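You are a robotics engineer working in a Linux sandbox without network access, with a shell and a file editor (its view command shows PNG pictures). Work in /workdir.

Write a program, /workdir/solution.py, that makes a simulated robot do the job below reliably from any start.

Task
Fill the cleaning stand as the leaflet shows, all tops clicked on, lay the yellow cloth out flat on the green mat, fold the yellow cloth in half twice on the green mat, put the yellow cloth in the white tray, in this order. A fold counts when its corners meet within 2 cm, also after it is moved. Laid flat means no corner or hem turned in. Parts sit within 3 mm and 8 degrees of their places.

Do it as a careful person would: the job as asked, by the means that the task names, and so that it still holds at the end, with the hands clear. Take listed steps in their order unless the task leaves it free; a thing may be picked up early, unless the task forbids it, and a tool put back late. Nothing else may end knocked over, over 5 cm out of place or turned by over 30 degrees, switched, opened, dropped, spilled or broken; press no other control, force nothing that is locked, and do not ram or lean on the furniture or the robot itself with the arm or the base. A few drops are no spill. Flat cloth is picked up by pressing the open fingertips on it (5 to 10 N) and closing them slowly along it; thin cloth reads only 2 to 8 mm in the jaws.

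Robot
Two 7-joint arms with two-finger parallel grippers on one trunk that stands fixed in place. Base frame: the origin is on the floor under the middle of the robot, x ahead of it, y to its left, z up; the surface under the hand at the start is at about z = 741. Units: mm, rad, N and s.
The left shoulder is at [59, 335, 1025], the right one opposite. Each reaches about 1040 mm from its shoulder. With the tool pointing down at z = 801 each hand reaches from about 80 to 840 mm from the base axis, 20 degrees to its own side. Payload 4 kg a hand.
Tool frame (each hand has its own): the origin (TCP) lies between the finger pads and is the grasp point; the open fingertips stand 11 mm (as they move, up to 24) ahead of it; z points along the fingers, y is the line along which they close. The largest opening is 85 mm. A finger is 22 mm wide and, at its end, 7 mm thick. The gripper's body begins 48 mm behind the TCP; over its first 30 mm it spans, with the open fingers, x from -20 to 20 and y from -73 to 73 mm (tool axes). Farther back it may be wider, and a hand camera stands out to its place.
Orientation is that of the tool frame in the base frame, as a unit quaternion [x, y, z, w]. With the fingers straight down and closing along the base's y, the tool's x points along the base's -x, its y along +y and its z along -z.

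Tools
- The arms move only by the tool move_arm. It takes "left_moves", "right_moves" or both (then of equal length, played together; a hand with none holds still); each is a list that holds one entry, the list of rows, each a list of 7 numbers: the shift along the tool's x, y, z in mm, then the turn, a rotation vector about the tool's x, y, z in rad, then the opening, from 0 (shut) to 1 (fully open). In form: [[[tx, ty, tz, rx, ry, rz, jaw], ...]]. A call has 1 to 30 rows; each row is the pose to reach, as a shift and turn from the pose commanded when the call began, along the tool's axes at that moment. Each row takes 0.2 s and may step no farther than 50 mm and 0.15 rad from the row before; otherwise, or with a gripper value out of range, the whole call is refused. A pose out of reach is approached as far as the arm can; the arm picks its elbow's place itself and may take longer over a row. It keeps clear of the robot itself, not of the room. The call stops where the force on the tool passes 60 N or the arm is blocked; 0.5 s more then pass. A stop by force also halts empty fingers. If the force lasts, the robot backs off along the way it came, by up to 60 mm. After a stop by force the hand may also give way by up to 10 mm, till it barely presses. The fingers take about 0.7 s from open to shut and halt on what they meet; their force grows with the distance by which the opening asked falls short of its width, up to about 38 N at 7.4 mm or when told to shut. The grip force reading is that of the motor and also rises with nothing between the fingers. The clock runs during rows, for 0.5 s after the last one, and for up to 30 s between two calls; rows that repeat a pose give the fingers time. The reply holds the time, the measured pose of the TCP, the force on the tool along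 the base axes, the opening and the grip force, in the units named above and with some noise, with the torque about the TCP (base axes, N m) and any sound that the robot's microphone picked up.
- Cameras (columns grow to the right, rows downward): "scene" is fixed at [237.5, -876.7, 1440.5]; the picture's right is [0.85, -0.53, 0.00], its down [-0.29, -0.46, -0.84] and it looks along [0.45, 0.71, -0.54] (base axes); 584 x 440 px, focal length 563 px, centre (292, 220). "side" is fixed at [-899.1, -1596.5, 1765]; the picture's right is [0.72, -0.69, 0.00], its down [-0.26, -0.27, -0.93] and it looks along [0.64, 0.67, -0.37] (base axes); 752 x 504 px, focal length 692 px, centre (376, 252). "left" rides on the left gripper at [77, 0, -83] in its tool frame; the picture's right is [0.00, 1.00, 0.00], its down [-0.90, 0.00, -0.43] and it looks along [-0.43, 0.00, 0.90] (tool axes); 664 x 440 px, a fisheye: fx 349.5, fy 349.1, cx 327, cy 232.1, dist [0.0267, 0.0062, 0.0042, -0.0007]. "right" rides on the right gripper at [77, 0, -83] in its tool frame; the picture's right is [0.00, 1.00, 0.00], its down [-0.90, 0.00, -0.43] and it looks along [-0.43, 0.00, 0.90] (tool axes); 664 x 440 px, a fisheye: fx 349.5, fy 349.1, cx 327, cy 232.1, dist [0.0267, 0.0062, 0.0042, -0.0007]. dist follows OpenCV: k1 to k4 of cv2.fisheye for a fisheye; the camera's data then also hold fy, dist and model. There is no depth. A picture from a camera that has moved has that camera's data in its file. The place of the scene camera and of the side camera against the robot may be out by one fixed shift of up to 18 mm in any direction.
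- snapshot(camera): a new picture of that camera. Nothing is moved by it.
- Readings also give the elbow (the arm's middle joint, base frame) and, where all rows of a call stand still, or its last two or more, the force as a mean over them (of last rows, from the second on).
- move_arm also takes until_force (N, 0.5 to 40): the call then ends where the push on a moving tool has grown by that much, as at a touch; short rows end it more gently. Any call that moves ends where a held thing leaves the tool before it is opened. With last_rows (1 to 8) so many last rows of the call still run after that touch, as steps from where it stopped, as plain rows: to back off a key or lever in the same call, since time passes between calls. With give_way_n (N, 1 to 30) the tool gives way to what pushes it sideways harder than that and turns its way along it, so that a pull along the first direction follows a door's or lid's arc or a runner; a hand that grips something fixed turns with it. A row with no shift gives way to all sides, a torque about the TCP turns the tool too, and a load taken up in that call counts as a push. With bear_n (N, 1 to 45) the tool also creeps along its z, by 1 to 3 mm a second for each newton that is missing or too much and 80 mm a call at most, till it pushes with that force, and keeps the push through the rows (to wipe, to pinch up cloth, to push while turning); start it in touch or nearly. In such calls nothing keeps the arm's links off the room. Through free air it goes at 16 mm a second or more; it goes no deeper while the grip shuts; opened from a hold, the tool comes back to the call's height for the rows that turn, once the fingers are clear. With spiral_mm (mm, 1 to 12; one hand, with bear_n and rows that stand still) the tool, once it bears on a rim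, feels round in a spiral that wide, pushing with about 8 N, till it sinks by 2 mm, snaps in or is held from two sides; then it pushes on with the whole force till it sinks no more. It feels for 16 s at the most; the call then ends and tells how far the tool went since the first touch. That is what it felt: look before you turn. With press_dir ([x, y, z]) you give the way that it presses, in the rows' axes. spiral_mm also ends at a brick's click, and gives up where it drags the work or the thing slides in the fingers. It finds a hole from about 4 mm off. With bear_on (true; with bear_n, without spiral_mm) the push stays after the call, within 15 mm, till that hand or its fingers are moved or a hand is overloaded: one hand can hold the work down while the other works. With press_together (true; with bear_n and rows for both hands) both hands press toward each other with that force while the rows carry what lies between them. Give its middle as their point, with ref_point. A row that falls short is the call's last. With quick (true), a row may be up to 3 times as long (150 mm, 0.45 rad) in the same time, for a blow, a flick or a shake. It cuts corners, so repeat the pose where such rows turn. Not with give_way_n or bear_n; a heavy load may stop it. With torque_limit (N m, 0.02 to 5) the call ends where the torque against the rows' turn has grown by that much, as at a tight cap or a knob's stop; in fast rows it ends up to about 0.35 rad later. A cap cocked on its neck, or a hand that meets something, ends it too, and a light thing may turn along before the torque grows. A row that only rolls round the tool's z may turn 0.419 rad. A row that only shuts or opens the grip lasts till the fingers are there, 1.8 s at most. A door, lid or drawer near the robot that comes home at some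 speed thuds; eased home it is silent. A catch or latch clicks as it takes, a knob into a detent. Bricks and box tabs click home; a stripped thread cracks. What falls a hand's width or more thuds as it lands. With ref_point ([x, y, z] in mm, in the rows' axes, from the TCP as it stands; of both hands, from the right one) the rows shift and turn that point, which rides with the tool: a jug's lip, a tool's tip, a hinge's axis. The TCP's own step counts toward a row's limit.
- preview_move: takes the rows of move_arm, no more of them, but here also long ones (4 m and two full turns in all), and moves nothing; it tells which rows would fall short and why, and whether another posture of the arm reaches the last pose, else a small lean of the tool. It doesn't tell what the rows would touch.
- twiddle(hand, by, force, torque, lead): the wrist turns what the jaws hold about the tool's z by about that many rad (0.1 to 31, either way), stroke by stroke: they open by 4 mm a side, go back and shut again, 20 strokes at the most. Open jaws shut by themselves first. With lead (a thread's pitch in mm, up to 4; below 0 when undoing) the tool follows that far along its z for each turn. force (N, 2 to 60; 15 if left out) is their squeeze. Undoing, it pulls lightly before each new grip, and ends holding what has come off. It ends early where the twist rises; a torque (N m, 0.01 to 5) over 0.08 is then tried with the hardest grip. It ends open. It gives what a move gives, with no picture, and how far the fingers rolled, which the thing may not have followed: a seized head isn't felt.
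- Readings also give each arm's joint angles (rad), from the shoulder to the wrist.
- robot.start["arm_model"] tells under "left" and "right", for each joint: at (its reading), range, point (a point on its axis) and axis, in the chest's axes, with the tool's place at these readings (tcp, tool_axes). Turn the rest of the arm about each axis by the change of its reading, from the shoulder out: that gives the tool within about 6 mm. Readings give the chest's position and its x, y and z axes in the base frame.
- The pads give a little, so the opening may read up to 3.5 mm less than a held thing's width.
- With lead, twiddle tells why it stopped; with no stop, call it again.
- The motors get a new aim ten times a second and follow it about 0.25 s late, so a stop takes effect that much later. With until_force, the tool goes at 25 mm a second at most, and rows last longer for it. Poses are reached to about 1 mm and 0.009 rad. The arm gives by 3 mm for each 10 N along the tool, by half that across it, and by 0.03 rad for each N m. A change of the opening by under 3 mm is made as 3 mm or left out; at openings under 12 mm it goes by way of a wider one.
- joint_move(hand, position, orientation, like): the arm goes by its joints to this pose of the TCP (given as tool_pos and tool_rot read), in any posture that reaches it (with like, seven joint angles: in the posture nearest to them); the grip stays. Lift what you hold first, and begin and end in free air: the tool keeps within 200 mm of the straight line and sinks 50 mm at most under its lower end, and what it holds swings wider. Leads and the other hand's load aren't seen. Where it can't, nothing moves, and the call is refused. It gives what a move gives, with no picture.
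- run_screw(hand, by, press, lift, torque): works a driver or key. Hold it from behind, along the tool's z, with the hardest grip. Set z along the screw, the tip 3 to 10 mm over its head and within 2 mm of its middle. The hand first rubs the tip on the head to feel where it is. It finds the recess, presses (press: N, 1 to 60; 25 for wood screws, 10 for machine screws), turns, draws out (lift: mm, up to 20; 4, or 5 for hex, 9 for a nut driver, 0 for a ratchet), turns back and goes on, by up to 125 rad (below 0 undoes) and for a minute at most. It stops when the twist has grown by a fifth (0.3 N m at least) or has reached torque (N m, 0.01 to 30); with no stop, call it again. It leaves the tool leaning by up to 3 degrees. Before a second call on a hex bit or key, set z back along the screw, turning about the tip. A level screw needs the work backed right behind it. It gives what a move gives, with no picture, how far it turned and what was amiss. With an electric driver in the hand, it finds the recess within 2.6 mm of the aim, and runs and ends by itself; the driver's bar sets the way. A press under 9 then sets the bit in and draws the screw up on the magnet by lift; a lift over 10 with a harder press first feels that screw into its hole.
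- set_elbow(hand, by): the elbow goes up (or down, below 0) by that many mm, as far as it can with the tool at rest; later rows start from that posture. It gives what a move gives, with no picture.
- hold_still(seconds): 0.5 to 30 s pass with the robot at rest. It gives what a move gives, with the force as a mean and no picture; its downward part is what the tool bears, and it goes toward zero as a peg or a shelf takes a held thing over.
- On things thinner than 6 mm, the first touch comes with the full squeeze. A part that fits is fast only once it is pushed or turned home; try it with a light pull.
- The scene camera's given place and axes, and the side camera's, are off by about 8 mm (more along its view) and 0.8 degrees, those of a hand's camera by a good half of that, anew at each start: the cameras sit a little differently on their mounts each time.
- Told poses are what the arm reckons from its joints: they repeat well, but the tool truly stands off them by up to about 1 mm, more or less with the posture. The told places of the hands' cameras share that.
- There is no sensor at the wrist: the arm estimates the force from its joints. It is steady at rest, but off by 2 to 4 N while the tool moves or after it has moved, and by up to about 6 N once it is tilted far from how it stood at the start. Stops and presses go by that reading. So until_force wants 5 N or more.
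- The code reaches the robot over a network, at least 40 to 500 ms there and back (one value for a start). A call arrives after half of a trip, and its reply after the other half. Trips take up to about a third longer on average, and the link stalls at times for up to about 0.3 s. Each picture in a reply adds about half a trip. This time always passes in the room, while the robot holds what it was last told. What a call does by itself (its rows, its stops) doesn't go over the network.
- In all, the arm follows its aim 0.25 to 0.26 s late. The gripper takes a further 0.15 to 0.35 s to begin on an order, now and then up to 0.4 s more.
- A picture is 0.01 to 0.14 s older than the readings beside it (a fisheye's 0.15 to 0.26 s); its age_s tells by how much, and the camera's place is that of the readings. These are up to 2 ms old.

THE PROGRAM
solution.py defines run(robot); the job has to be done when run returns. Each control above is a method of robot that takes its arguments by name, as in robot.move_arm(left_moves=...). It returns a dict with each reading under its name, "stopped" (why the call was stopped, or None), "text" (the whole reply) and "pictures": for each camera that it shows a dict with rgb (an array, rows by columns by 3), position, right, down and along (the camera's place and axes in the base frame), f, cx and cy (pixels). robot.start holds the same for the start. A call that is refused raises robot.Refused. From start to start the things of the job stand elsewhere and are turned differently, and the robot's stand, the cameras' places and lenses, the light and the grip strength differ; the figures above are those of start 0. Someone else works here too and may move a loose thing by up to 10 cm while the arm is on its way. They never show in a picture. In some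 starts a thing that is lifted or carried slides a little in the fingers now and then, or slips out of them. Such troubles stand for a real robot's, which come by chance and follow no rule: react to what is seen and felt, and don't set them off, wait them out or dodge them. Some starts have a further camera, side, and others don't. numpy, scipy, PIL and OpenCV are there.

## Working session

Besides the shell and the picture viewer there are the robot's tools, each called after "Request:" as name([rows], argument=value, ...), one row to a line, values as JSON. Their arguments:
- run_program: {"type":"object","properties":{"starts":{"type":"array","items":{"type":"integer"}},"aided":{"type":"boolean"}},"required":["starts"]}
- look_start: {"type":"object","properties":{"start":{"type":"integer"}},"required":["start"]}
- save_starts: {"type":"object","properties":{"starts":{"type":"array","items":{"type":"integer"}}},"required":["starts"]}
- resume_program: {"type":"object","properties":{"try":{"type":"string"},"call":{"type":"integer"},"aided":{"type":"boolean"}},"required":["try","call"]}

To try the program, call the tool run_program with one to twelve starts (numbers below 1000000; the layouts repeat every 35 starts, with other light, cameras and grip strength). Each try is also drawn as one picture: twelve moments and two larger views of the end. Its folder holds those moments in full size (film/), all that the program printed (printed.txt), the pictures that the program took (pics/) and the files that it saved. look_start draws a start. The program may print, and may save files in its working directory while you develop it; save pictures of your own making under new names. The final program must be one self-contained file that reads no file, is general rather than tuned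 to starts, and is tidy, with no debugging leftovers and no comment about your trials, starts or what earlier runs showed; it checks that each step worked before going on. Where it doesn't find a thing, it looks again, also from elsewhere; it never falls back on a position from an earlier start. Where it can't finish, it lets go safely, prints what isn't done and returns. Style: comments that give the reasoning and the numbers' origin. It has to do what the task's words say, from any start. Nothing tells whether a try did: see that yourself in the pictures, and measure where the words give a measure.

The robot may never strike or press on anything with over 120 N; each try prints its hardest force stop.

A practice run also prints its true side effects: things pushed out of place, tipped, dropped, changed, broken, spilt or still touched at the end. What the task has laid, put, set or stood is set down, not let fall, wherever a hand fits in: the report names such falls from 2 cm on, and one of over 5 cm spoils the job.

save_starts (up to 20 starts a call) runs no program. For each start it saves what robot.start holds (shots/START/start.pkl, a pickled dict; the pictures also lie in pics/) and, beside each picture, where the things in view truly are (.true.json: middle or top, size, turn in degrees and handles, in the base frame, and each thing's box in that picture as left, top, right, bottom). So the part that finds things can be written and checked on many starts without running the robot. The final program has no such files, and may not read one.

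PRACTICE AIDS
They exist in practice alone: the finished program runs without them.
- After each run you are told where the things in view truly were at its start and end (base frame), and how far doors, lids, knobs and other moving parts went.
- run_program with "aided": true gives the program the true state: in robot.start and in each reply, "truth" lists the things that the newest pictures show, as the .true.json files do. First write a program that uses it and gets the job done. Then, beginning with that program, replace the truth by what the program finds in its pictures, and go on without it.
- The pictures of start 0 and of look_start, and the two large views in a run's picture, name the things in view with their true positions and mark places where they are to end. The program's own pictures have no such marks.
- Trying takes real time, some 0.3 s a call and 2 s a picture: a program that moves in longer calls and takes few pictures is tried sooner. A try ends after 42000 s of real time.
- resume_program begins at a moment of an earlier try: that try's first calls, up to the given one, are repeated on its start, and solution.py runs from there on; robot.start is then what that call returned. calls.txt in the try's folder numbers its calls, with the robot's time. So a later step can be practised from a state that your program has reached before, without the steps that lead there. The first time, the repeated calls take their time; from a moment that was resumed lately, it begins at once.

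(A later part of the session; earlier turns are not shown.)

View /workdir/view/a.png

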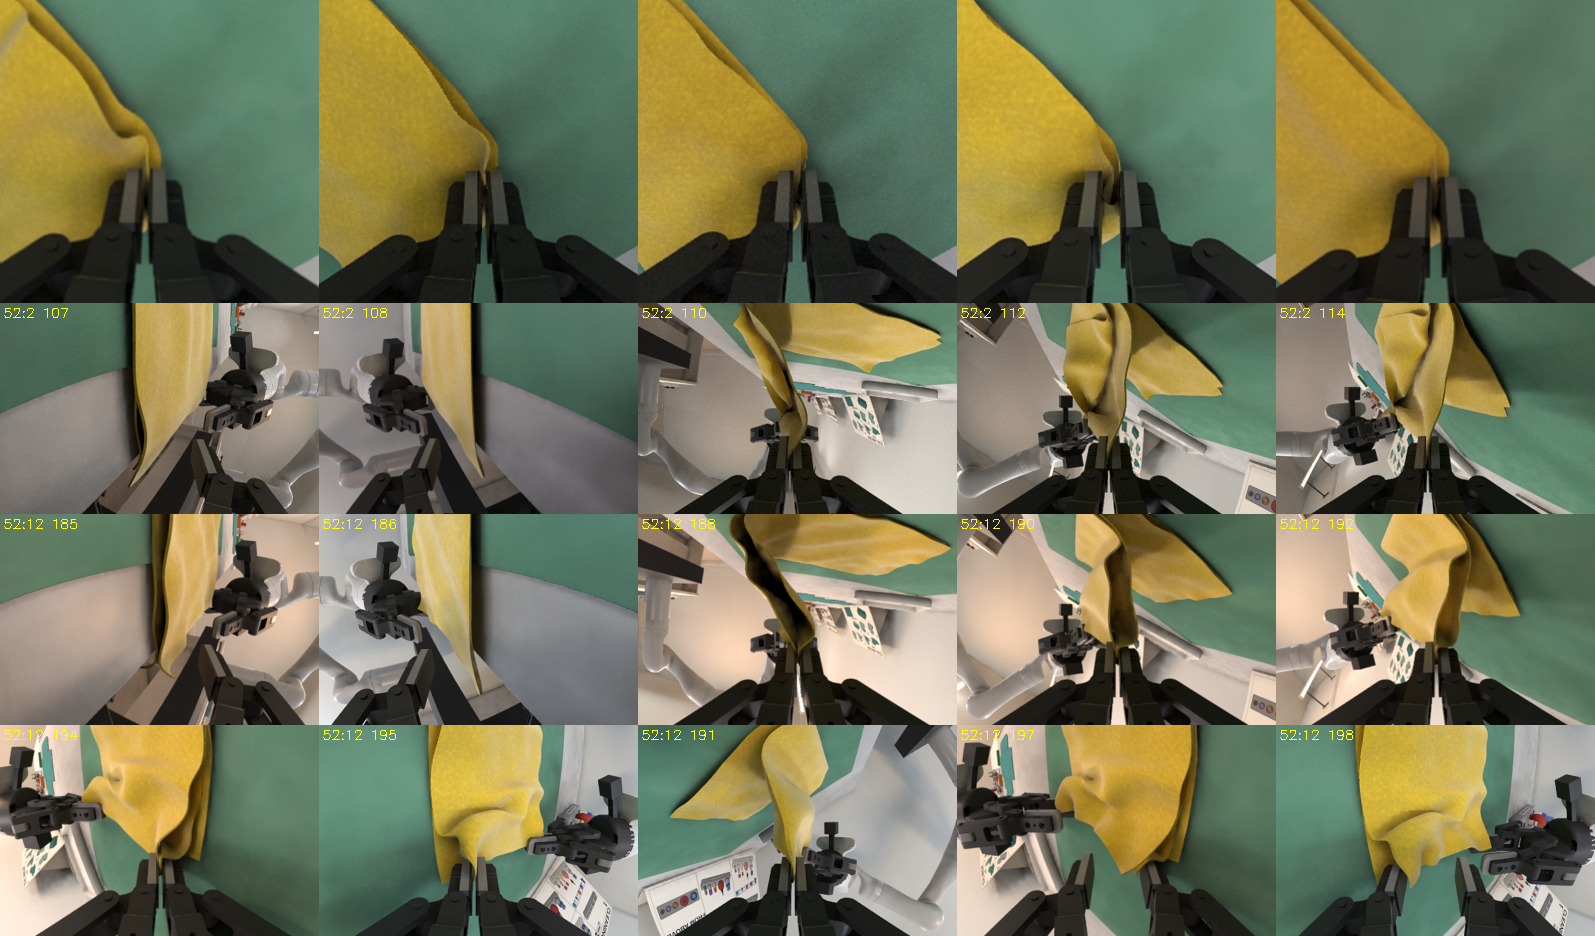

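```bash
cd /workdir && wc -l dev/src/*.py && cat dev/src/80_folder.py
```

```text
    78 dev/src/00_head.py
    38 dev/src/05_gripper.py
   106 dev/src/10_cam.py
   269 dev/src/20_arm.py
   128 dev/src/30_mat.py
   116 dev/src/40_partmodel.py
   165 dev/src/45_partsight.py
    71 dev/src/50_stand.py
   128 dev/src/55_bench.py
   350 dev/src/60_fitter.py
   196 dev/src/70_clothsight.py
   260 dev/src/75_clothhands.py
   289 dev/src/80_folder.py
    46 dev/src/90_main.py
  2240 total

# ---------------------------------------------------------------- spreading and folding

MARGIN = 14.0  # from the middle of a finger to the cloth's edge beside it: half its width and 3 mm
OVERHANG = 27.0  # enough of the strip beyond the bench's edge to be gripped; more would droop too far
CLOTH_STEPS = 40  # five will do when all goes well
STRIP_Y = -40.0  # where the strip is laid: the left hand stays well off the stand


class Folder:
    """Spreads, folds and puts away the cloth. Places are in the mat's axes."""

    def __init__(self, rig, mat):
        self.rig, self.mat, self.hands = rig, mat, ClothHands(rig, mat)
        self.place = np.array([-80.0, -370.0, 0.0])  # where to look first
        self.folds = 0  # how often the cloth was folded since it lay flat
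        self.shakes = self.lays = 0  # how often it was shaken out, and laid again since
        self.suspect = np.zeros(3)  # toward the edge that was let go last: it may be a turned-in hem
        self.towed_way = None  # once it is on its way to the tray: from its middle to where both folds meet

    def look(self):
        park(self.rig, "left")
        patch = self.hands.see(self.place)
        self.place = patch.middle
        return patch

    def find_tray(self):
        views = [self.rig.look_at("right", self.mat.to_base([200, -320, 0]), 380, pitched(self.mat.yaw + yaw, 0.75), 0.36)
                 for yaw in (-0.5, 0.3)]
        self.hands.tray = search_tray(views, self.mat)

    def lay_abreast(self, end, way, hang, drag, half=0.0, yaw=0.0):
        """Lift the cloth with both hands until it hangs free, turn to face `yaw`, stretch it to twice
        `half` if it is held closer, and lay it out toward `way`; the hands' middle ends at `end`."""
        hands = self.hands
        middle, apart, facing = hands.grips()
        hands.carry({hand: [(at_height(hands.tips(hand), max(90, middle[2])), hands.yaw(hand), 0)] for hand in HANDS})
        top, *path = laying_path(np.array(end, float), way, hang, drag)
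        hands.carry_abreast(list(zip(np.linspace(at_height(middle, top[2]), top, 7), np.linspace(facing, yaw, 7))), apart)
        hands.widen(half)
        half = hands.grips()[1] if half > apart else apart
        print('abreast', half, *[self.rig.force(h) for h in HANDS]); CLOTH_(self.mat, 'hang') #DEV
        hands.carry_abreast([(place, yaw) for place in path], half, stride=25)
        self.place = at_height(end - way * hang / 3, 0)

    def take_hold(self, patch):
        """Get the cloth into the right hand by as few layers as can be: layers that are crushed
        together stay puckered. Best is an open corner, then a smooth place, then a heap's rim."""
        hands, (smooth, radius) = self.hands, patch.smoothest()
        heaped = radius < 52
        tips = [patch.outline[np.argmax(patch.outline @ heading(2.0 - 1.3 * k))] for k in range(5)]
        if not heaped:
            tips = [corner.tip for corner in patch.corners if corner.flaw < 1 and patch.area > 0.55 * CLOTH ** 2]
        spots = [(tip + (30 if heaped else 45) * patch.inward(tip), bearing(patch.inward(tip))) for tip in tips]
        poses = []
        for spot, way in spots + [(smooth, 0.8 * self.shakes)]:
            with contextlib.suppress(Trouble):
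                yaws = sorted(wrap(way + np.array([0, np.pi])), key=lambda yaw: abs(yaw + 0.3))
                poses.append(hands.pinch_pose("right", spot, yaws))
        if not poses:
            raise Trouble("there is no place to take hold of the cloth")
        pos, rot = poses[self.shakes % len(poses)]
        self.shakes += 1
        hands.approach(patch, {"right": (pos, rot)}, 0)
        self.rig.go("right", pos + 12 * UP, rot, stride=12)
        if not (heaped and hands.shut_on("right")):  # a pleat that stands up needs no pressing
            hands.gather({"right": (pos, rot)})
        hands.carry({"right": [(at_height(place, z), hands.yaw("right"), 0)
                               for place, z in ((hands.tips("right"), 70), (patch.middle, 300))]})

    def shake_out(self, patch):
        """Laid out by two opposite corners, the cloth is a triangle of two layers. With the top one
        rolled back, the right hand can change over to the corner beneath: a neighbour of the left hand's."""
        hands, held = self.hands, np.array([10.0, 165.0, 0.0])
        self.lays, self.suspect = 0, np.zeros(3)
        self.take_hold(patch)
        for hand in ("left", "right", "left", "right", "left"):
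            hands.hand_over(hand)
            if hand == "left" and hands.grips()[1] > 135 and self.rig.opening(hand) < 2.6:  # hung long; one layer
                break
        self.lay_abreast(held - hands.grips()[1] * LEFT + (TRAY_RIM + 5) * UP, AHEAD, 240, 100)
        hands.release(["right"])
        spot = held - [75, 185, 0]
        patch = hands.see(spot - 40 * LEFT, whole=False)
        if not 0.33 < patch.area / CLOTH ** 2 < 0.68:  # still a bundle, or open already
            return hands.release(["left"])
        hands.pinch(patch, {"right": hands.pinch_pose("right", spot, [-np.pi / 2])}, 0)
        hands.carry({"right": [(spot + [run, 0, z], -np.pi / 2, 0) for run, z in ((20, 35), (80, 45), (150, 20))]}, stride=20)
        hands.release(["right"])
        patch = hands.see(spot - 40 * LEFT, whole=False)
        corner = patch.next_corner(held)
        along = corner.edges[1]
        print('next', corner.tip, corner.flaw, norm(corner.tip - held), along @ unit(held - corner.tip)) #DEV
        if corner.flaw > 1.5:
            return hands.release(["left"])
        grip = corner.tip + MARGIN * along + (6 + PINCH / 2) * across(-along)
        hands.pinch(patch, {"right": hands.pinch_pose("right", grip, bearing(-along) + np.array([0, 0.3, 0.6, 0.9]))}, 0)
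        self.lay_flat(CLOTH / 2 - 22)

    def pinch_abreast(self, patch, left, right, shift, turns=(np.pi / 2, -np.pi / 2)):
        """Pinch with both hands at the ends of a line, moved by `shift`. Each hand's camera
        stands that turn off the way which the pair faces."""
        along = unit(left - right)
        grips = (left - MARGIN * along + shift, right + MARGIN * along + shift)
        poses = {hand: self.hands.pinch_pose(hand, grip, [bearing(along) - np.pi / 2 + own])
                 for hand, grip, own in zip(HANDS, grips, turns)}
        self.hands.pinch(patch, dict(reversed(poses.items())))

    def lay_flat(self, half=0.0):
        """Lay the cloth, held by two corners, toward the robot and on over the bench's edge, where the
        pinched hem falls out by its weight. Then draw it back onto the mat, pressing on its far corners."""
        hands = self.hands
        self.lay_abreast([BENCH_FRONT - 30, 0, 20], -AHEAD, 255, 110, half)
        hands.release(HANDS)
        patch, self.suspect = self.look(), -AHEAD
        tips = {hand: patch.farthest(AHEAD + SIDES[hand] * LEFT).tip for hand in ("right", "left")}
        starts = {hand: tip + 31 * patch.inward(tip) for hand, tip in tips.items()}
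        ends = {hand: (CLOTH / 2 - 22) * (AHEAD + SIDES[hand] * LEFT) - 30 * AHEAD for hand in tips}
        span = norm(tips["left"] - tips["right"])
        if span < 0.85 * CLOTH:  # they are not both corners: it is only moved, by its middle
            starts = {hand: patch.middle + 88 * SIDES[hand] * LEFT for hand in tips}
            ends = {hand: start + 110 * AHEAD for hand, start in starts.items()}
        poses = {hand: hands.pose(starts[hand], hands.pinch_pose(hand, ends[hand], [0])[1]) for hand in tips}
        hands.approach(patch, poses, 120, 0)
        for hand, pose in poses.items():
            hands.touch(hand, *pose)
        hands.slide({hand: ends[hand] - starts[hand] for hand in tips},
                    [(share, 0, 0) for share in (0, 0, *np.linspace(0, 1, 20), 1, 1)], bear_n=6)
        self.place = -30 * AHEAD

    def spread(self, patch):
        """One step toward a flat cloth."""
        self.folds, self.towed_way, self.lays = 0, None, self.lays + 1
        edges = patch.true_edges()
        if not edges or self.lays > 4 or patch.area < 0.55 * CLOTH ** 2:
            return self.shake_out(patch)

        def merit(edge):
            """Best is one that can be laid flat at once, lies away from a possible hem and has its full length."""
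            side = (edge[1] - edge[0]) / CLOTH
            return (abs(bearing(across(side))) < 2.0) + 0.9 * across(side) @ self.suspect + 15 * min(norm(side), 0.97)

        left, right = max(edges, key=merit)
        facing = bearing(across(right - left))
        shift = (8 + PINCH / 2) * heading(facing)
        print('facing %.1f' % facing, len(edges)) #DEV
        if abs(facing) < 2.0:
            # Along a side, both cameras look away from the robot: the wrists' stops lie the other way.
            turns = (np.pi / 2, -np.pi / 2) if abs(facing) < 0.6 else [-np.copysign(np.pi / 2, facing)] * 2
            self.pinch_abreast(patch, left, right, shift, turns)
            self.lay_flat()
        else:  # laid away from the robot, it ends with the edge that hung free on the near side
            self.pinch_abreast(patch, right, left, shift)
            self.lay_abreast([45, -15, 45], AHEAD, 245, 75)
            self.hands.release(HANDS)
            self.suspect = AHEAD

    def fold_once(self, patch):
        """Lifted by its middle line, the cloth hangs in two equal halves. It is laid on the mat so, with
        an end of that strip toward the robot, and then drawn on till this end is over the bench's edge."""
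        hands = self.hands
        near_left, near_right, far_right, far_left = (corner.point for corner in patch.four_corners())
        self.pinch_abreast(patch, (near_left + far_left) / 2, (near_right + far_right) / 2, 0, [-np.pi / 2] * 2)
        end = np.array([BENCH_FRONT - OVERHANG + CLOTH / 2, STRIP_Y - CLOTH / 4 + PINCH / 2, 8])
        self.lay_abreast(end + [85, 85, 0], -LEFT, (CLOTH - PINCH) / 2, 70, yaw=np.pi / 2)
        self.rig.fingers(HANDS, [0] * 5)  # time to settle
        hands.carry_abreast([(end, np.pi / 2)], hands.grips()[1], stride=25)
        self.place = at_height(end + CLOTH / 6 * LEFT, 0)
        # The fold stands between the fingers; as they open, the rear ones tip it over.
        hands.slide(dict.fromkeys(HANDS, -LEFT),
                    [(2, 0, 20), (6, 0, 40), (14, 0, 60), (24, 0, 60), (34, 2, 60), (44, 10, 60), (48, 30, 60)])

    def fold_again(self, patch):
        """From both sides the hands take the strip's overhanging end by its faces, which is the one sure way
        to get both layers, and turn it over onto the far end by rolling their wrists."""
        rig, mat, way = self.rig, self.mat, -patch.box()[1]
        corners = dict(zip(("right", "left"), (corner.point for corner in patch.four_corners()[2:])))

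        def pose(hand, inside, z, opening, angle=0.0, forward=0.0):
            """With the lower fingertip that far inside the strip's side, after that much of the half turn."""
            side, share = SIDES[hand], (1 - np.cos(angle)) / 2
            # The fingers' links pass the bench with 3 mm to spare. As the end is let go it springs forward by 13 mm.
            run = (corners[hand][0] - BENCH_FRONT + 23) / way[0]
            tip = (corners[hand] + (share * (2 * run - CLOTH - 13) - run + forward) * way
                   - side * inside * across(way) + z * UP)
            dip = 0.47 + 0.25 * (angle / np.pi - np.sin(angle))  # as little as keeps the hand off the bench
            rot = (turn((mat.yaw + share * bearing(way)) * UP) @ turn(side * dip * AHEAD) @ turn(angle * LEFT)
                   @ np.column_stack([AHEAD, side * UP, -side * LEFT]))
            return mat.to_base(tip) + rot @ [0, np.copysign(opening / 2, rot[2, 1]), -tip_ahead(opening)], rot

        def move(stages):
            rows = {hand: [(*rig.row_to(hand, *pose(hand, *stage)), stage[2]) for stage in stages + stages[-1:] * 2]
                    for hand in HANDS}
            return rig.send(rows)

        for hand in ("right", "left"):
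            rig.jaws[hand] = 60
            rig.swing_to(hand, *pose(hand, -70, 80, 60, forward=45))
        rig.travel({hand: [pose(hand, -70, 25, 60)] for hand in HANDS}, stride=25, within=1.5)
        rig.travel({hand: [pose(hand, -35, -40, 60), pose(hand, 22, -40, 60)] for hand in HANDS}, stride=10, until_force=14)
        [rig.look(h) for h in HANDS] #DEV
        move([(22, -8 - 32 * opening / 60, opening) for opening in np.linspace(54, 0, 10)])
        print('faces', [(rig.opening(h), rig.force(h)) for h in HANDS]); CLOTH_(mat, 'shut') #DEV
        self.hands.holding = set(HANDS)
        self.hands.check_hold()
        arc = [(27, 24 * angle / np.pi + 105 * np.sin(angle) - 8, 0, angle) for angle in np.linspace(0, np.pi, 27)[1:]]
        for part in (arc[:14], arc[14:18], arc[18:21], arc[21:]):
            if stopped := move(part):
                raise Trouble(stopped)
            [rig.look(h) for h in HANDS] #DEV
        print('flipped', [(rig.opening(h), rig.force(h)) for h in HANDS]); CLOTH_(mat, 'flipped') #DEV
        self.hands.holding = set()
        move([(27, 16, opening, np.pi) for opening in (12, 20, 28, 36, 36, 36)])
        [rig.look(h) for h in HANDS]; CLOTH_(mat, 'opened', False) #DEV
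        move([(inside, 16, 36, np.pi) for inside in np.linspace(27, -45, 12)])
        self.hands.lift(HANDS)
        self.place = (corners["left"] + corners["right"]) / 2 - CLOTH / 4 * way

    def put_away(self, patch):
        """Hung up, the folded cloth would fall open. So it is towed, lying, by the corner where all its
        layers are joined. It follows like a trailer of 100 mm, with its diagonal 0.16 rad to the left of that."""
        hands, (centre, yaw) = self.hands, self.hands.tray
        corner = patch.farthest(self.towed_way).point
        way = unit(corner - patch.middle)
        hands.pinch_corner(patch, corner, -way)
        first = at_height(hands.tips("right"), 0) - 100 * way
        diagonal = min(yaw + np.pi / 4 * np.array([-3, -1, 1]), key=lambda angle: abs(angle - bearing(centre - first)))
        final, height = diagonal - 0.16, TRAY_RIM + 25
        last = centre + 55 * heading(diagonal) - 100 * heading(final)
        course = bearing(last - first) if norm(last - first) > 120 else bearing(way)
        stages = ([(first, angle, 20 + 28 * (norm(last - first) < 250)) for angle in np.linspace(bearing(way), course, 5)]
                  + [(axle, course, height) for axle in np.linspace(first, last, 8)[1:]]
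                  + [(last, angle, height - 5) for angle in np.linspace(course, final, 4)[1:]] + [(last, final, 22)])
        print('tow', np.degrees([bearing(way), course, diagonal])) #DEV
        try:
            hands.carry({"right": [(axle + 100 * heading(angle) + z * UP, angle + np.pi / 2, 0)
                                   for axle, angle, z in stages]}, stride=15)
        finally:
            self.towed_way = heading(hands.yaw("right") - np.pi / 2)
            self.place = at_height(hands.tips("right"), 0) - 60 * self.towed_way
        hands.release(["right"], 30)

    def is_strip(self, patch):
        """Whether the first fold is good and has its end over the bench's edge."""
        overhangs = [BENCH_FRONT + CLOTH - corner.point[0] for corner in patch.four_corners()[2:]]
        print('overhangs', overhangs) #DEV
        return (patch.is_rectangle(CLOTH - 4, CLOTH / 2, less=24) and patch.creases() < 200
                and np.allclose(overhangs, OVERHANG, atol=10))

    def step(self):
        """Look at the cloth and do what comes next; tells whether all is done."""
        if self.hands.tray is None or self.folds == 2:
            park(self.rig, "left")
            self.find_tray()
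        patch = self.look()
        on_mat = square_radius(patch.outline, np.zeros(3), 0) < self.mat.half + 5
        if self.towed_way is not None and patch.is_rectangle(CLOTH / 2, CLOTH / 2, less=25, more=22):
            print('in tray', square_radius(patch.outline, *self.hands.tray) - TRAY / 2) #DEV
            if square_radius(patch.outline, *self.hands.tray) < TRAY / 2 + 5:
                return True
            self.put_away(patch)
        elif self.folds == 2 and on_mat and patch.is_rectangle(CLOTH / 2, CLOTH / 2) and patch.creases() < 200:
            self.towed_way = -AHEAD - LEFT
            self.put_away(patch)
        elif self.folds == 1 and self.is_strip(patch):
            self.fold_again(patch)
            self.folds = 2
        elif on_mat and patch.is_flat():
            print('FLAT', patch.creases()) #DEV
            self.fold_once(patch)
            self.folds = 1
        else:
            self.spread(patch)
        return False

    def finish(self):
        setbacks = []
        for _ in range(CLOTH_STEPS):
            try:
                print('=====', self.folds, self.rig.state['time_s']) #DEV
                if self.step():
                    return
            except Trouble as trouble:
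                print('TROUBLE', trouble) #DEV
                setbacks.append(str(trouble))
                self.hands.let_go()
                if setbacks.count(str(trouble)) > 2:
                    raise
        raise Trouble("the cloth takes too many tries")
```

```bash
cd /workdir && cat dev/src/75_clothhands.py
```

```text
# ---------------------------------------------------------------- handling cloth

SIDES = {"left": 1, "right": -1}
AHEAD, LEFT = heading(0), heading(np.pi / 2)
SIDEWAYS = 1.35  # the pitch of a hand that reaches for hanging cloth
LAYER = 0.9  # the cloth's thickness under a fingertip
THINNEST = 0.5  # empty jaws read less
PINCH = 50.0  # the fingers gather this much cloth; less gives no fold that they can hold


def park(rig, hand):
    rig.jaws[hand] = FULL_OPENING
    rig.swing_to(hand, [300, 300, 1030] if hand == "left" else [400, -450, 1030], tool_rot(0))


class ClothHands:
    """Pinches, carries and lays cloth. Places are those of the shut fingertips, and
    they and all yaws are in the mat's axes."""

    def __init__(self, rig, mat):
        self.rig, self.mat = rig, mat
        self.holding = set()
        self.tray = None  # its middle and yaw

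    def pose(self, tips, rot):
        """The tool's pose with the fingertips' lowest edge at the height of `tips`."""
        return self.mat.to_base(tips) - tip_ahead(0) * rot[:, 2] + UP * (10 * abs(rot[2, 0]) + 7 * abs(rot[2, 1])), rot

    def tips(self, hand):
        pos, rot = self.rig.pose(hand)
        return (pos - self.pose(np.zeros(3), rot)[0]) @ self.mat.rot

    def yaw(self, hand):
        return yaw_and_lean(self.rig.rot(hand))[0] - self.mat.yaw

    def reaching(self, hand, tips, rot):
        """That pose, with the fingers tipped away from the shoulder as far as the reach demands."""
        arm = self.rig.arms[hand]
        axis = np.cross(heading(arm.outward(self.mat.to_base(tips))), UP)
        for lean in np.arange(0, 1.2, 0.02):
            pose = self.pose(tips, turn(axis * lean) @ rot)
            if arm.spare_reach(*pose) > 10 + min(tips[2] / 10, 20):
                break
        return pose

    def pinch_pose(self, hand, middle, yaws, rim_gap=40):
        """A pose with both fingertips on the cloth, at the first of these yaws that will do.
        For more reach the hand may only tip about the line along which it closes."""
        if abs(square_radius(middle, *self.tray) - TRAY / 2) < rim_gap:
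            raise Trouble("the tray's rim is in the way")
        for tip, yaw in itertools.product((0, -0.1, 0.1, -0.2, 0.2, -0.3, 0.3, -0.45, 0.45), yaws):
            pos, rot = self.pose(middle, pitched(self.mat.yaw + yaw, tip))
            if all(self.rig.can_work_at(hand, pos + height * UP, rot) for height in (0, 70)):
                return pos, rot
        raise Trouble("the cloth is out of reach")

    def see(self, place, whole=True):
        """Look down on the cloth; it is looked for all along the bench if it is not at `place`."""
        elsewhere = [(-30, -60, 0), (-60, -370, 0), (-60, 200, 0), (120, -250, 0)]
        for attempt in range(8):
            target = self.mat.to_base(place)
            pitch = np.interp(target[0], [760, 1000], [0.25, 0.8])  # far places can only be seen aslant
            view = self.rig.look_at("right", target, 410 + 8 * attempt, pitched(self.mat.yaw, pitch), 0.23)
            try:
                patch = Patch(view, self.mat)
            except Trouble:
                place = elsewhere[attempt % 4]
                continue
            print('patch', patch.whole, '%.2f' % (patch.area / CLOTH ** 2), 'box', np.round(patch.box()[2:]), patch.side_lengths().round(), np.array([c.flaw for c in patch.four_corners()]).round(1)); CLOTH_(self.mat, snap=False) #DEV
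            if patch.whole or not whole:
                return patch
            place = patch.middle
        raise Trouble("the yellow cloth is not in view")

    def approach(self, patch, poses, seen_within, opening=PINCH):
        """Bring open hands over their poses, and see that the cloth has not been moved meanwhile."""
        rig = self.rig
        for hand, (pos, rot) in poses.items():
            rig.jaws[hand] = opening
            rig.swing_to(hand, pos + 170 * UP + 40 * rot[:, 0], rot)
        rig.travel({hand: [(pos + 70 * UP, rot)] for hand, (pos, rot) in poses.items()})
        if not all(patch.still_there(rig.look(hand), at_height(self.tips(hand), 0), seen_within) for hand in poses):
            raise Trouble("the cloth is no longer where it was")

    def touch(self, hand, pos, rot):
        self.rig.go(hand, pos + 30 * UP, rot)
        self.rig.feel(hand, pos - 24 * UP, rot, stride=5)
        print('felt', hand, self.tips(hand), 'pitch %.2f' % rot[2, 0]) #DEV

    def gather(self, poses):
        """Press the open fingertips on the cloth and close them slowly along it.
        Of layers that lie flat on each other, this takes the top one alone."""
        rig = self.rig
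        for hand, pose in poses.items():
            self.touch(hand, *pose)
        rig.fingers(poses, [PINCH, PINCH, *np.linspace(PINCH, 0, 15), 0, 0, 0], bear_n=7)
        print('pinched', *[(hand, rig.opening(hand), self.tips(hand)[2].round(1)) for hand in poses]); [rig.look(hand) for hand in poses] #DEV
        self.holding |= set(poses)
        self.check_hold()

    def pinch(self, patch, poses, seen_within=190):
        self.approach(patch, poses, seen_within)
        self.gather(poses)

    def pinch_corner(self, patch, corner, inward):
        """A pinch that takes all four layers of the folded cloth: one finger pins them down 32 mm
        inside the corner, and the other, lower by their thickness, sweeps in along the mat."""
        opening, way = 43, self.mat.rot @ inward
        pos, rot = self.pinch_pose("right", corner + (32 - opening / 2) * inward, [bearing(inward) - np.pi / 2], 32)
        rolled = turn(np.cross(way, UP) * 4 * LAYER / opening) @ rot
        pose = pos + tip_ahead(opening) * (rot - rolled)[:, 2], rolled
        self.approach(patch, {"right": pose}, 150, opening)
        self.touch("right", *pose)
        self.rig.send({"right": [((opening - jaw) / 2 * way @ self.rig.rot("right"), np.zeros(3), jaw)
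                                 for jaw in (opening, opening, *np.linspace(opening, 0, 15), 0, 0, 0)]}, bear_n=9)
        print('edge pinched', self.rig.opening('right'), self.tips('right')); self.rig.look('right'); CLOTH_(self.mat, snap=False) #DEV
        self.holding.add("right")
        self.check_hold()

    def shut_on(self, hand):
        """Close the fingers without pressing on anything; tells whether they caught cloth."""
        jaw = self.rig.jaws[hand]
        self.rig.fingers([hand], [*np.linspace(jaw, 0, 8), 0, 0, 0])
        print('shut', hand, self.tips(hand), self.rig.opening(hand)); self.rig.look(hand) #DEV
        if self.rig.opening(hand) > THINNEST:
            self.holding.add(hand)
        else:
            self.rig.fingers([hand], [jaw])
        return hand in self.holding

    def take_lowest_corner(self, hand, holder):
        """Take what hangs lowest from the other hand: that can only be a corner. The hand
        comes from the side with its camera underneath, which looks level at a pitch of 1.1."""
        rig, side, top, widths = self.rig, SIDES[hand], self.tips(holder), {}
        outward, yaw = side * self.mat.rot @ LEFT, self.mat.yaw + side * np.pi / 2
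        rig.jaws[hand] = FULL_OPENING
        rig.swing_to(hand, self.mat.to_base(at_height(top, 265)) + 190 * outward, pitched(yaw, -1.1))
        # The corner has to hang edge on, or the fingers would only push it away.
        for spin in side * np.array([-1.6, -0.9, -0.2, 0.5]):
            self.carry({holder: [(top, spin, 0)] * 3})
            widths[spin] = np.ptp(hanging_tip([rig.look(hand)], self.mat, top, depth=0)[:, 0])
            if widths[spin] < 42:
                break
        self.carry({holder: [(top, min(widths, key=widths.get), 0)]})
        height, views = hanging_tip([rig.look(hand)], self.mat, top, depth=0)[:, 2].min(), []
        for x, y in ((-110, 150), (90, 150), (0, 130)):
            rig.go(hand, self.mat.to_base(at_height(top, height + 50) + x * AHEAD) + y * outward, within=10)
            views.append(rig.look(hand))
        tip = hanging_tip(views, self.mat, top)
        grip = at_height(tip.mean(axis=0), max(tip[:, 2].min() + 26, 105))  # the camera stays off the bench
        print('lowest', hand, np.round(list(widths.values())), height, grip); CLOTH_(self.mat, 'hanging', False) #DEV
        rot = pitched(yaw, -SIDEWAYS)
        pos = self.mat.to_base(grip) - 5 * rot[:, 2]
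        rig.jaws[hand] = 70
        rig.travel({hand: [(pos + 90 * outward, rot), (pos, rot)]}, stride=15)
        if not self.shut_on(hand):
            rig.go(hand, pos + 140 * outward, within=10)
        return hand in self.holding

    def hand_over(self, hand):
        """The other hand hangs the cloth up, this one takes its lowest corner, and the two come level."""
        holder, side = min(set(HANDS) - {hand}), SIDES[hand]
        if hand in self.holding:
            self.release([hand])
        self.carry({holder: [(at_height(self.mat.to_local([530, -15 - 115 * side, 0]), 480), -side * np.pi / 2, 0)]})
        if not any(self.take_lowest_corner(hand, holder) for _ in range(3)):
            raise Trouble("the fingers miss the hanging corner")
        middle, half, _ = self.grips()
        angles = np.linspace(0.3, np.pi / 2, 5)
        spokes = [(half - 8) * (side * np.sin(angle) * LEFT - np.cos(angle) * UP) for angle in angles]
        least_pitch = 0.7 * (half < 100)  # upright, the hands can't come closer than 170 mm
        print('chord', 2 * half) #DEV
        self.carry({hand: [(middle + spoke, side * np.pi / 2, -max(SIDEWAYS * np.cos(angle), least_pitch))
                           for spoke, angle in zip(spokes, angles)],
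                    holder: [(middle - spoke, yaw, 0)
                             for spoke, yaw in zip(spokes, np.linspace(self.yaw(holder), -side * np.pi / 2, 5))]})

    def check_hold(self):
        if any(self.rig.opening(hand) < THINNEST for hand in self.holding):
            raise Trouble("the cloth is not in the fingers")

    def carry(self, paths, stride=30):
        """Move the hands together, each through its list of (tips, yaw, pitch)."""
        self.rig.travel({hand: [self.reaching(hand, tips, pitched(self.mat.yaw + yaw, pitch)) for tips, yaw, pitch in path]
                         for hand, path in paths.items()}, within=8, stride=stride)
        self.check_hold()

    def grips(self):
        """The middle between the hands that hold, half their distance, and the yaw that they face."""
        left, right = (self.tips(hand if hand in self.holding else min(self.holding)) for hand in HANDS)
        return (left + right) / 2, norm(left - right) / 2, bearing(across(right - left))

    def carry_abreast(self, path, half, stride=30):
        """Both hands, 2 * half apart, take their middle through a list of (place, yaw)."""
        turns = {hand: np.copysign(np.pi / 2, wrap(self.yaw(hand) - self.grips()[2])) for hand in HANDS}
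        self.carry({hand: [(place + side * half * across(heading(yaw)), yaw + turns[hand], 0) for place, yaw in path]
                    for hand, side in SIDES.items()}, stride)

    def widen(self, half):
        """Draw the hands apart till they are 2 * half apart, or the cloth is taut."""
        _, apart, yaw = self.grips()

        def routes(run):
            return {hand: [(self.rig.pos(hand) + side * run * across(heading(self.mat.yaw + yaw)), self.rig.rot(hand))]
                    for hand, side in SIDES.items()}

        if half > apart + 3 and self.rig.play(routes(half - apart), stride=3, until_force=7):
            self.rig.travel(routes(-6), within=8)
        print('widen', half, apart, self.grips()[1]) #DEV
        self.check_hold()

    def release(self, hands, opening=45):
        self.holding -= set(hands)
        self.rig.fingers(hands, [15, opening, opening])
        self.lift(hands)

    def lift(self, hands):
        """Draw the fingers back along themselves, then rise clear of all that stands on the bench."""
        routes = {}
        for hand in hands:
            pos, rot = self.rig.pose(hand)
            pos = pos - 45 * rot[:, 2]
            routes[hand] = [(self.rig.arms[hand].within_reach(own, rot), rot)
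                            for own in (pos, at_height(pos, max(pos[2], self.mat.centre[2] + 195)))]
        if self.rig.play(routes, stride=30):  # the robot also stops where cloth parts from open fingers
            self.rig.travel({hand: own[-1:] for hand, own in routes.items()}, within=60, stride=30)

    def slide(self, ways, moves, **options):
        """Move hands from where they are, each along its way, through (run, rise, opening)."""
        self.holding = set()
        self.rig.send({hand: [((run * self.mat.rot @ way + rise * UP) @ self.rig.rot(hand), np.zeros(3), jaw)
                              for run, rise, jaw in moves] for hand, way in ways.items()}, **options)
        print('slid', *[(self.tips(h).round(), self.rig.force(h)) for h in ways], self.rig.state['stopped']) #DEV
        self.lift(ways)

    def let_go(self):
        """After a mishap: set the cloth down if it still hangs from a hand, and get both hands clear."""
        rig = self.rig
        keepers = [hand for hand in HANDS if rig.jaws[hand] == 0 and rig.opening(hand) > THINNEST
                   and self.tips(hand)[2] > 130][-1:]
        self.holding = set()
        for hand in sorted(HANDS, key=keepers.count):
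            with contextlib.suppress(Trouble):
                if hand in keepers:
                    spot = np.array([-60, 60 * SIDES[hand] - 60, 0])
                    self.carry({hand: [(at_height(spot, z), SIDES[hand], 0) for z in (max(self.tips(hand)[2], 200), 50)]})
            with contextlib.suppress(Trouble):
                self.release([hand])
            if keepers:
                park(rig, hand)
        for hand in sorted(HANDS, key=lambda hand: rig.pos(hand)[0]):
            park(rig, hand)


def laying_path(end, way, hang, drag):
    """Places through which cloth that hangs that far down is laid out behind the hands.
    The start is shallow, so that the hem is dragged out by `drag` mm rather than tucked under."""
    start = at_height(end - way * (hang - end[2] + drag), hang + 15)
    return [start + 40 * UP, start, start + way * (drag + 50) - 60 * UP, end]
```

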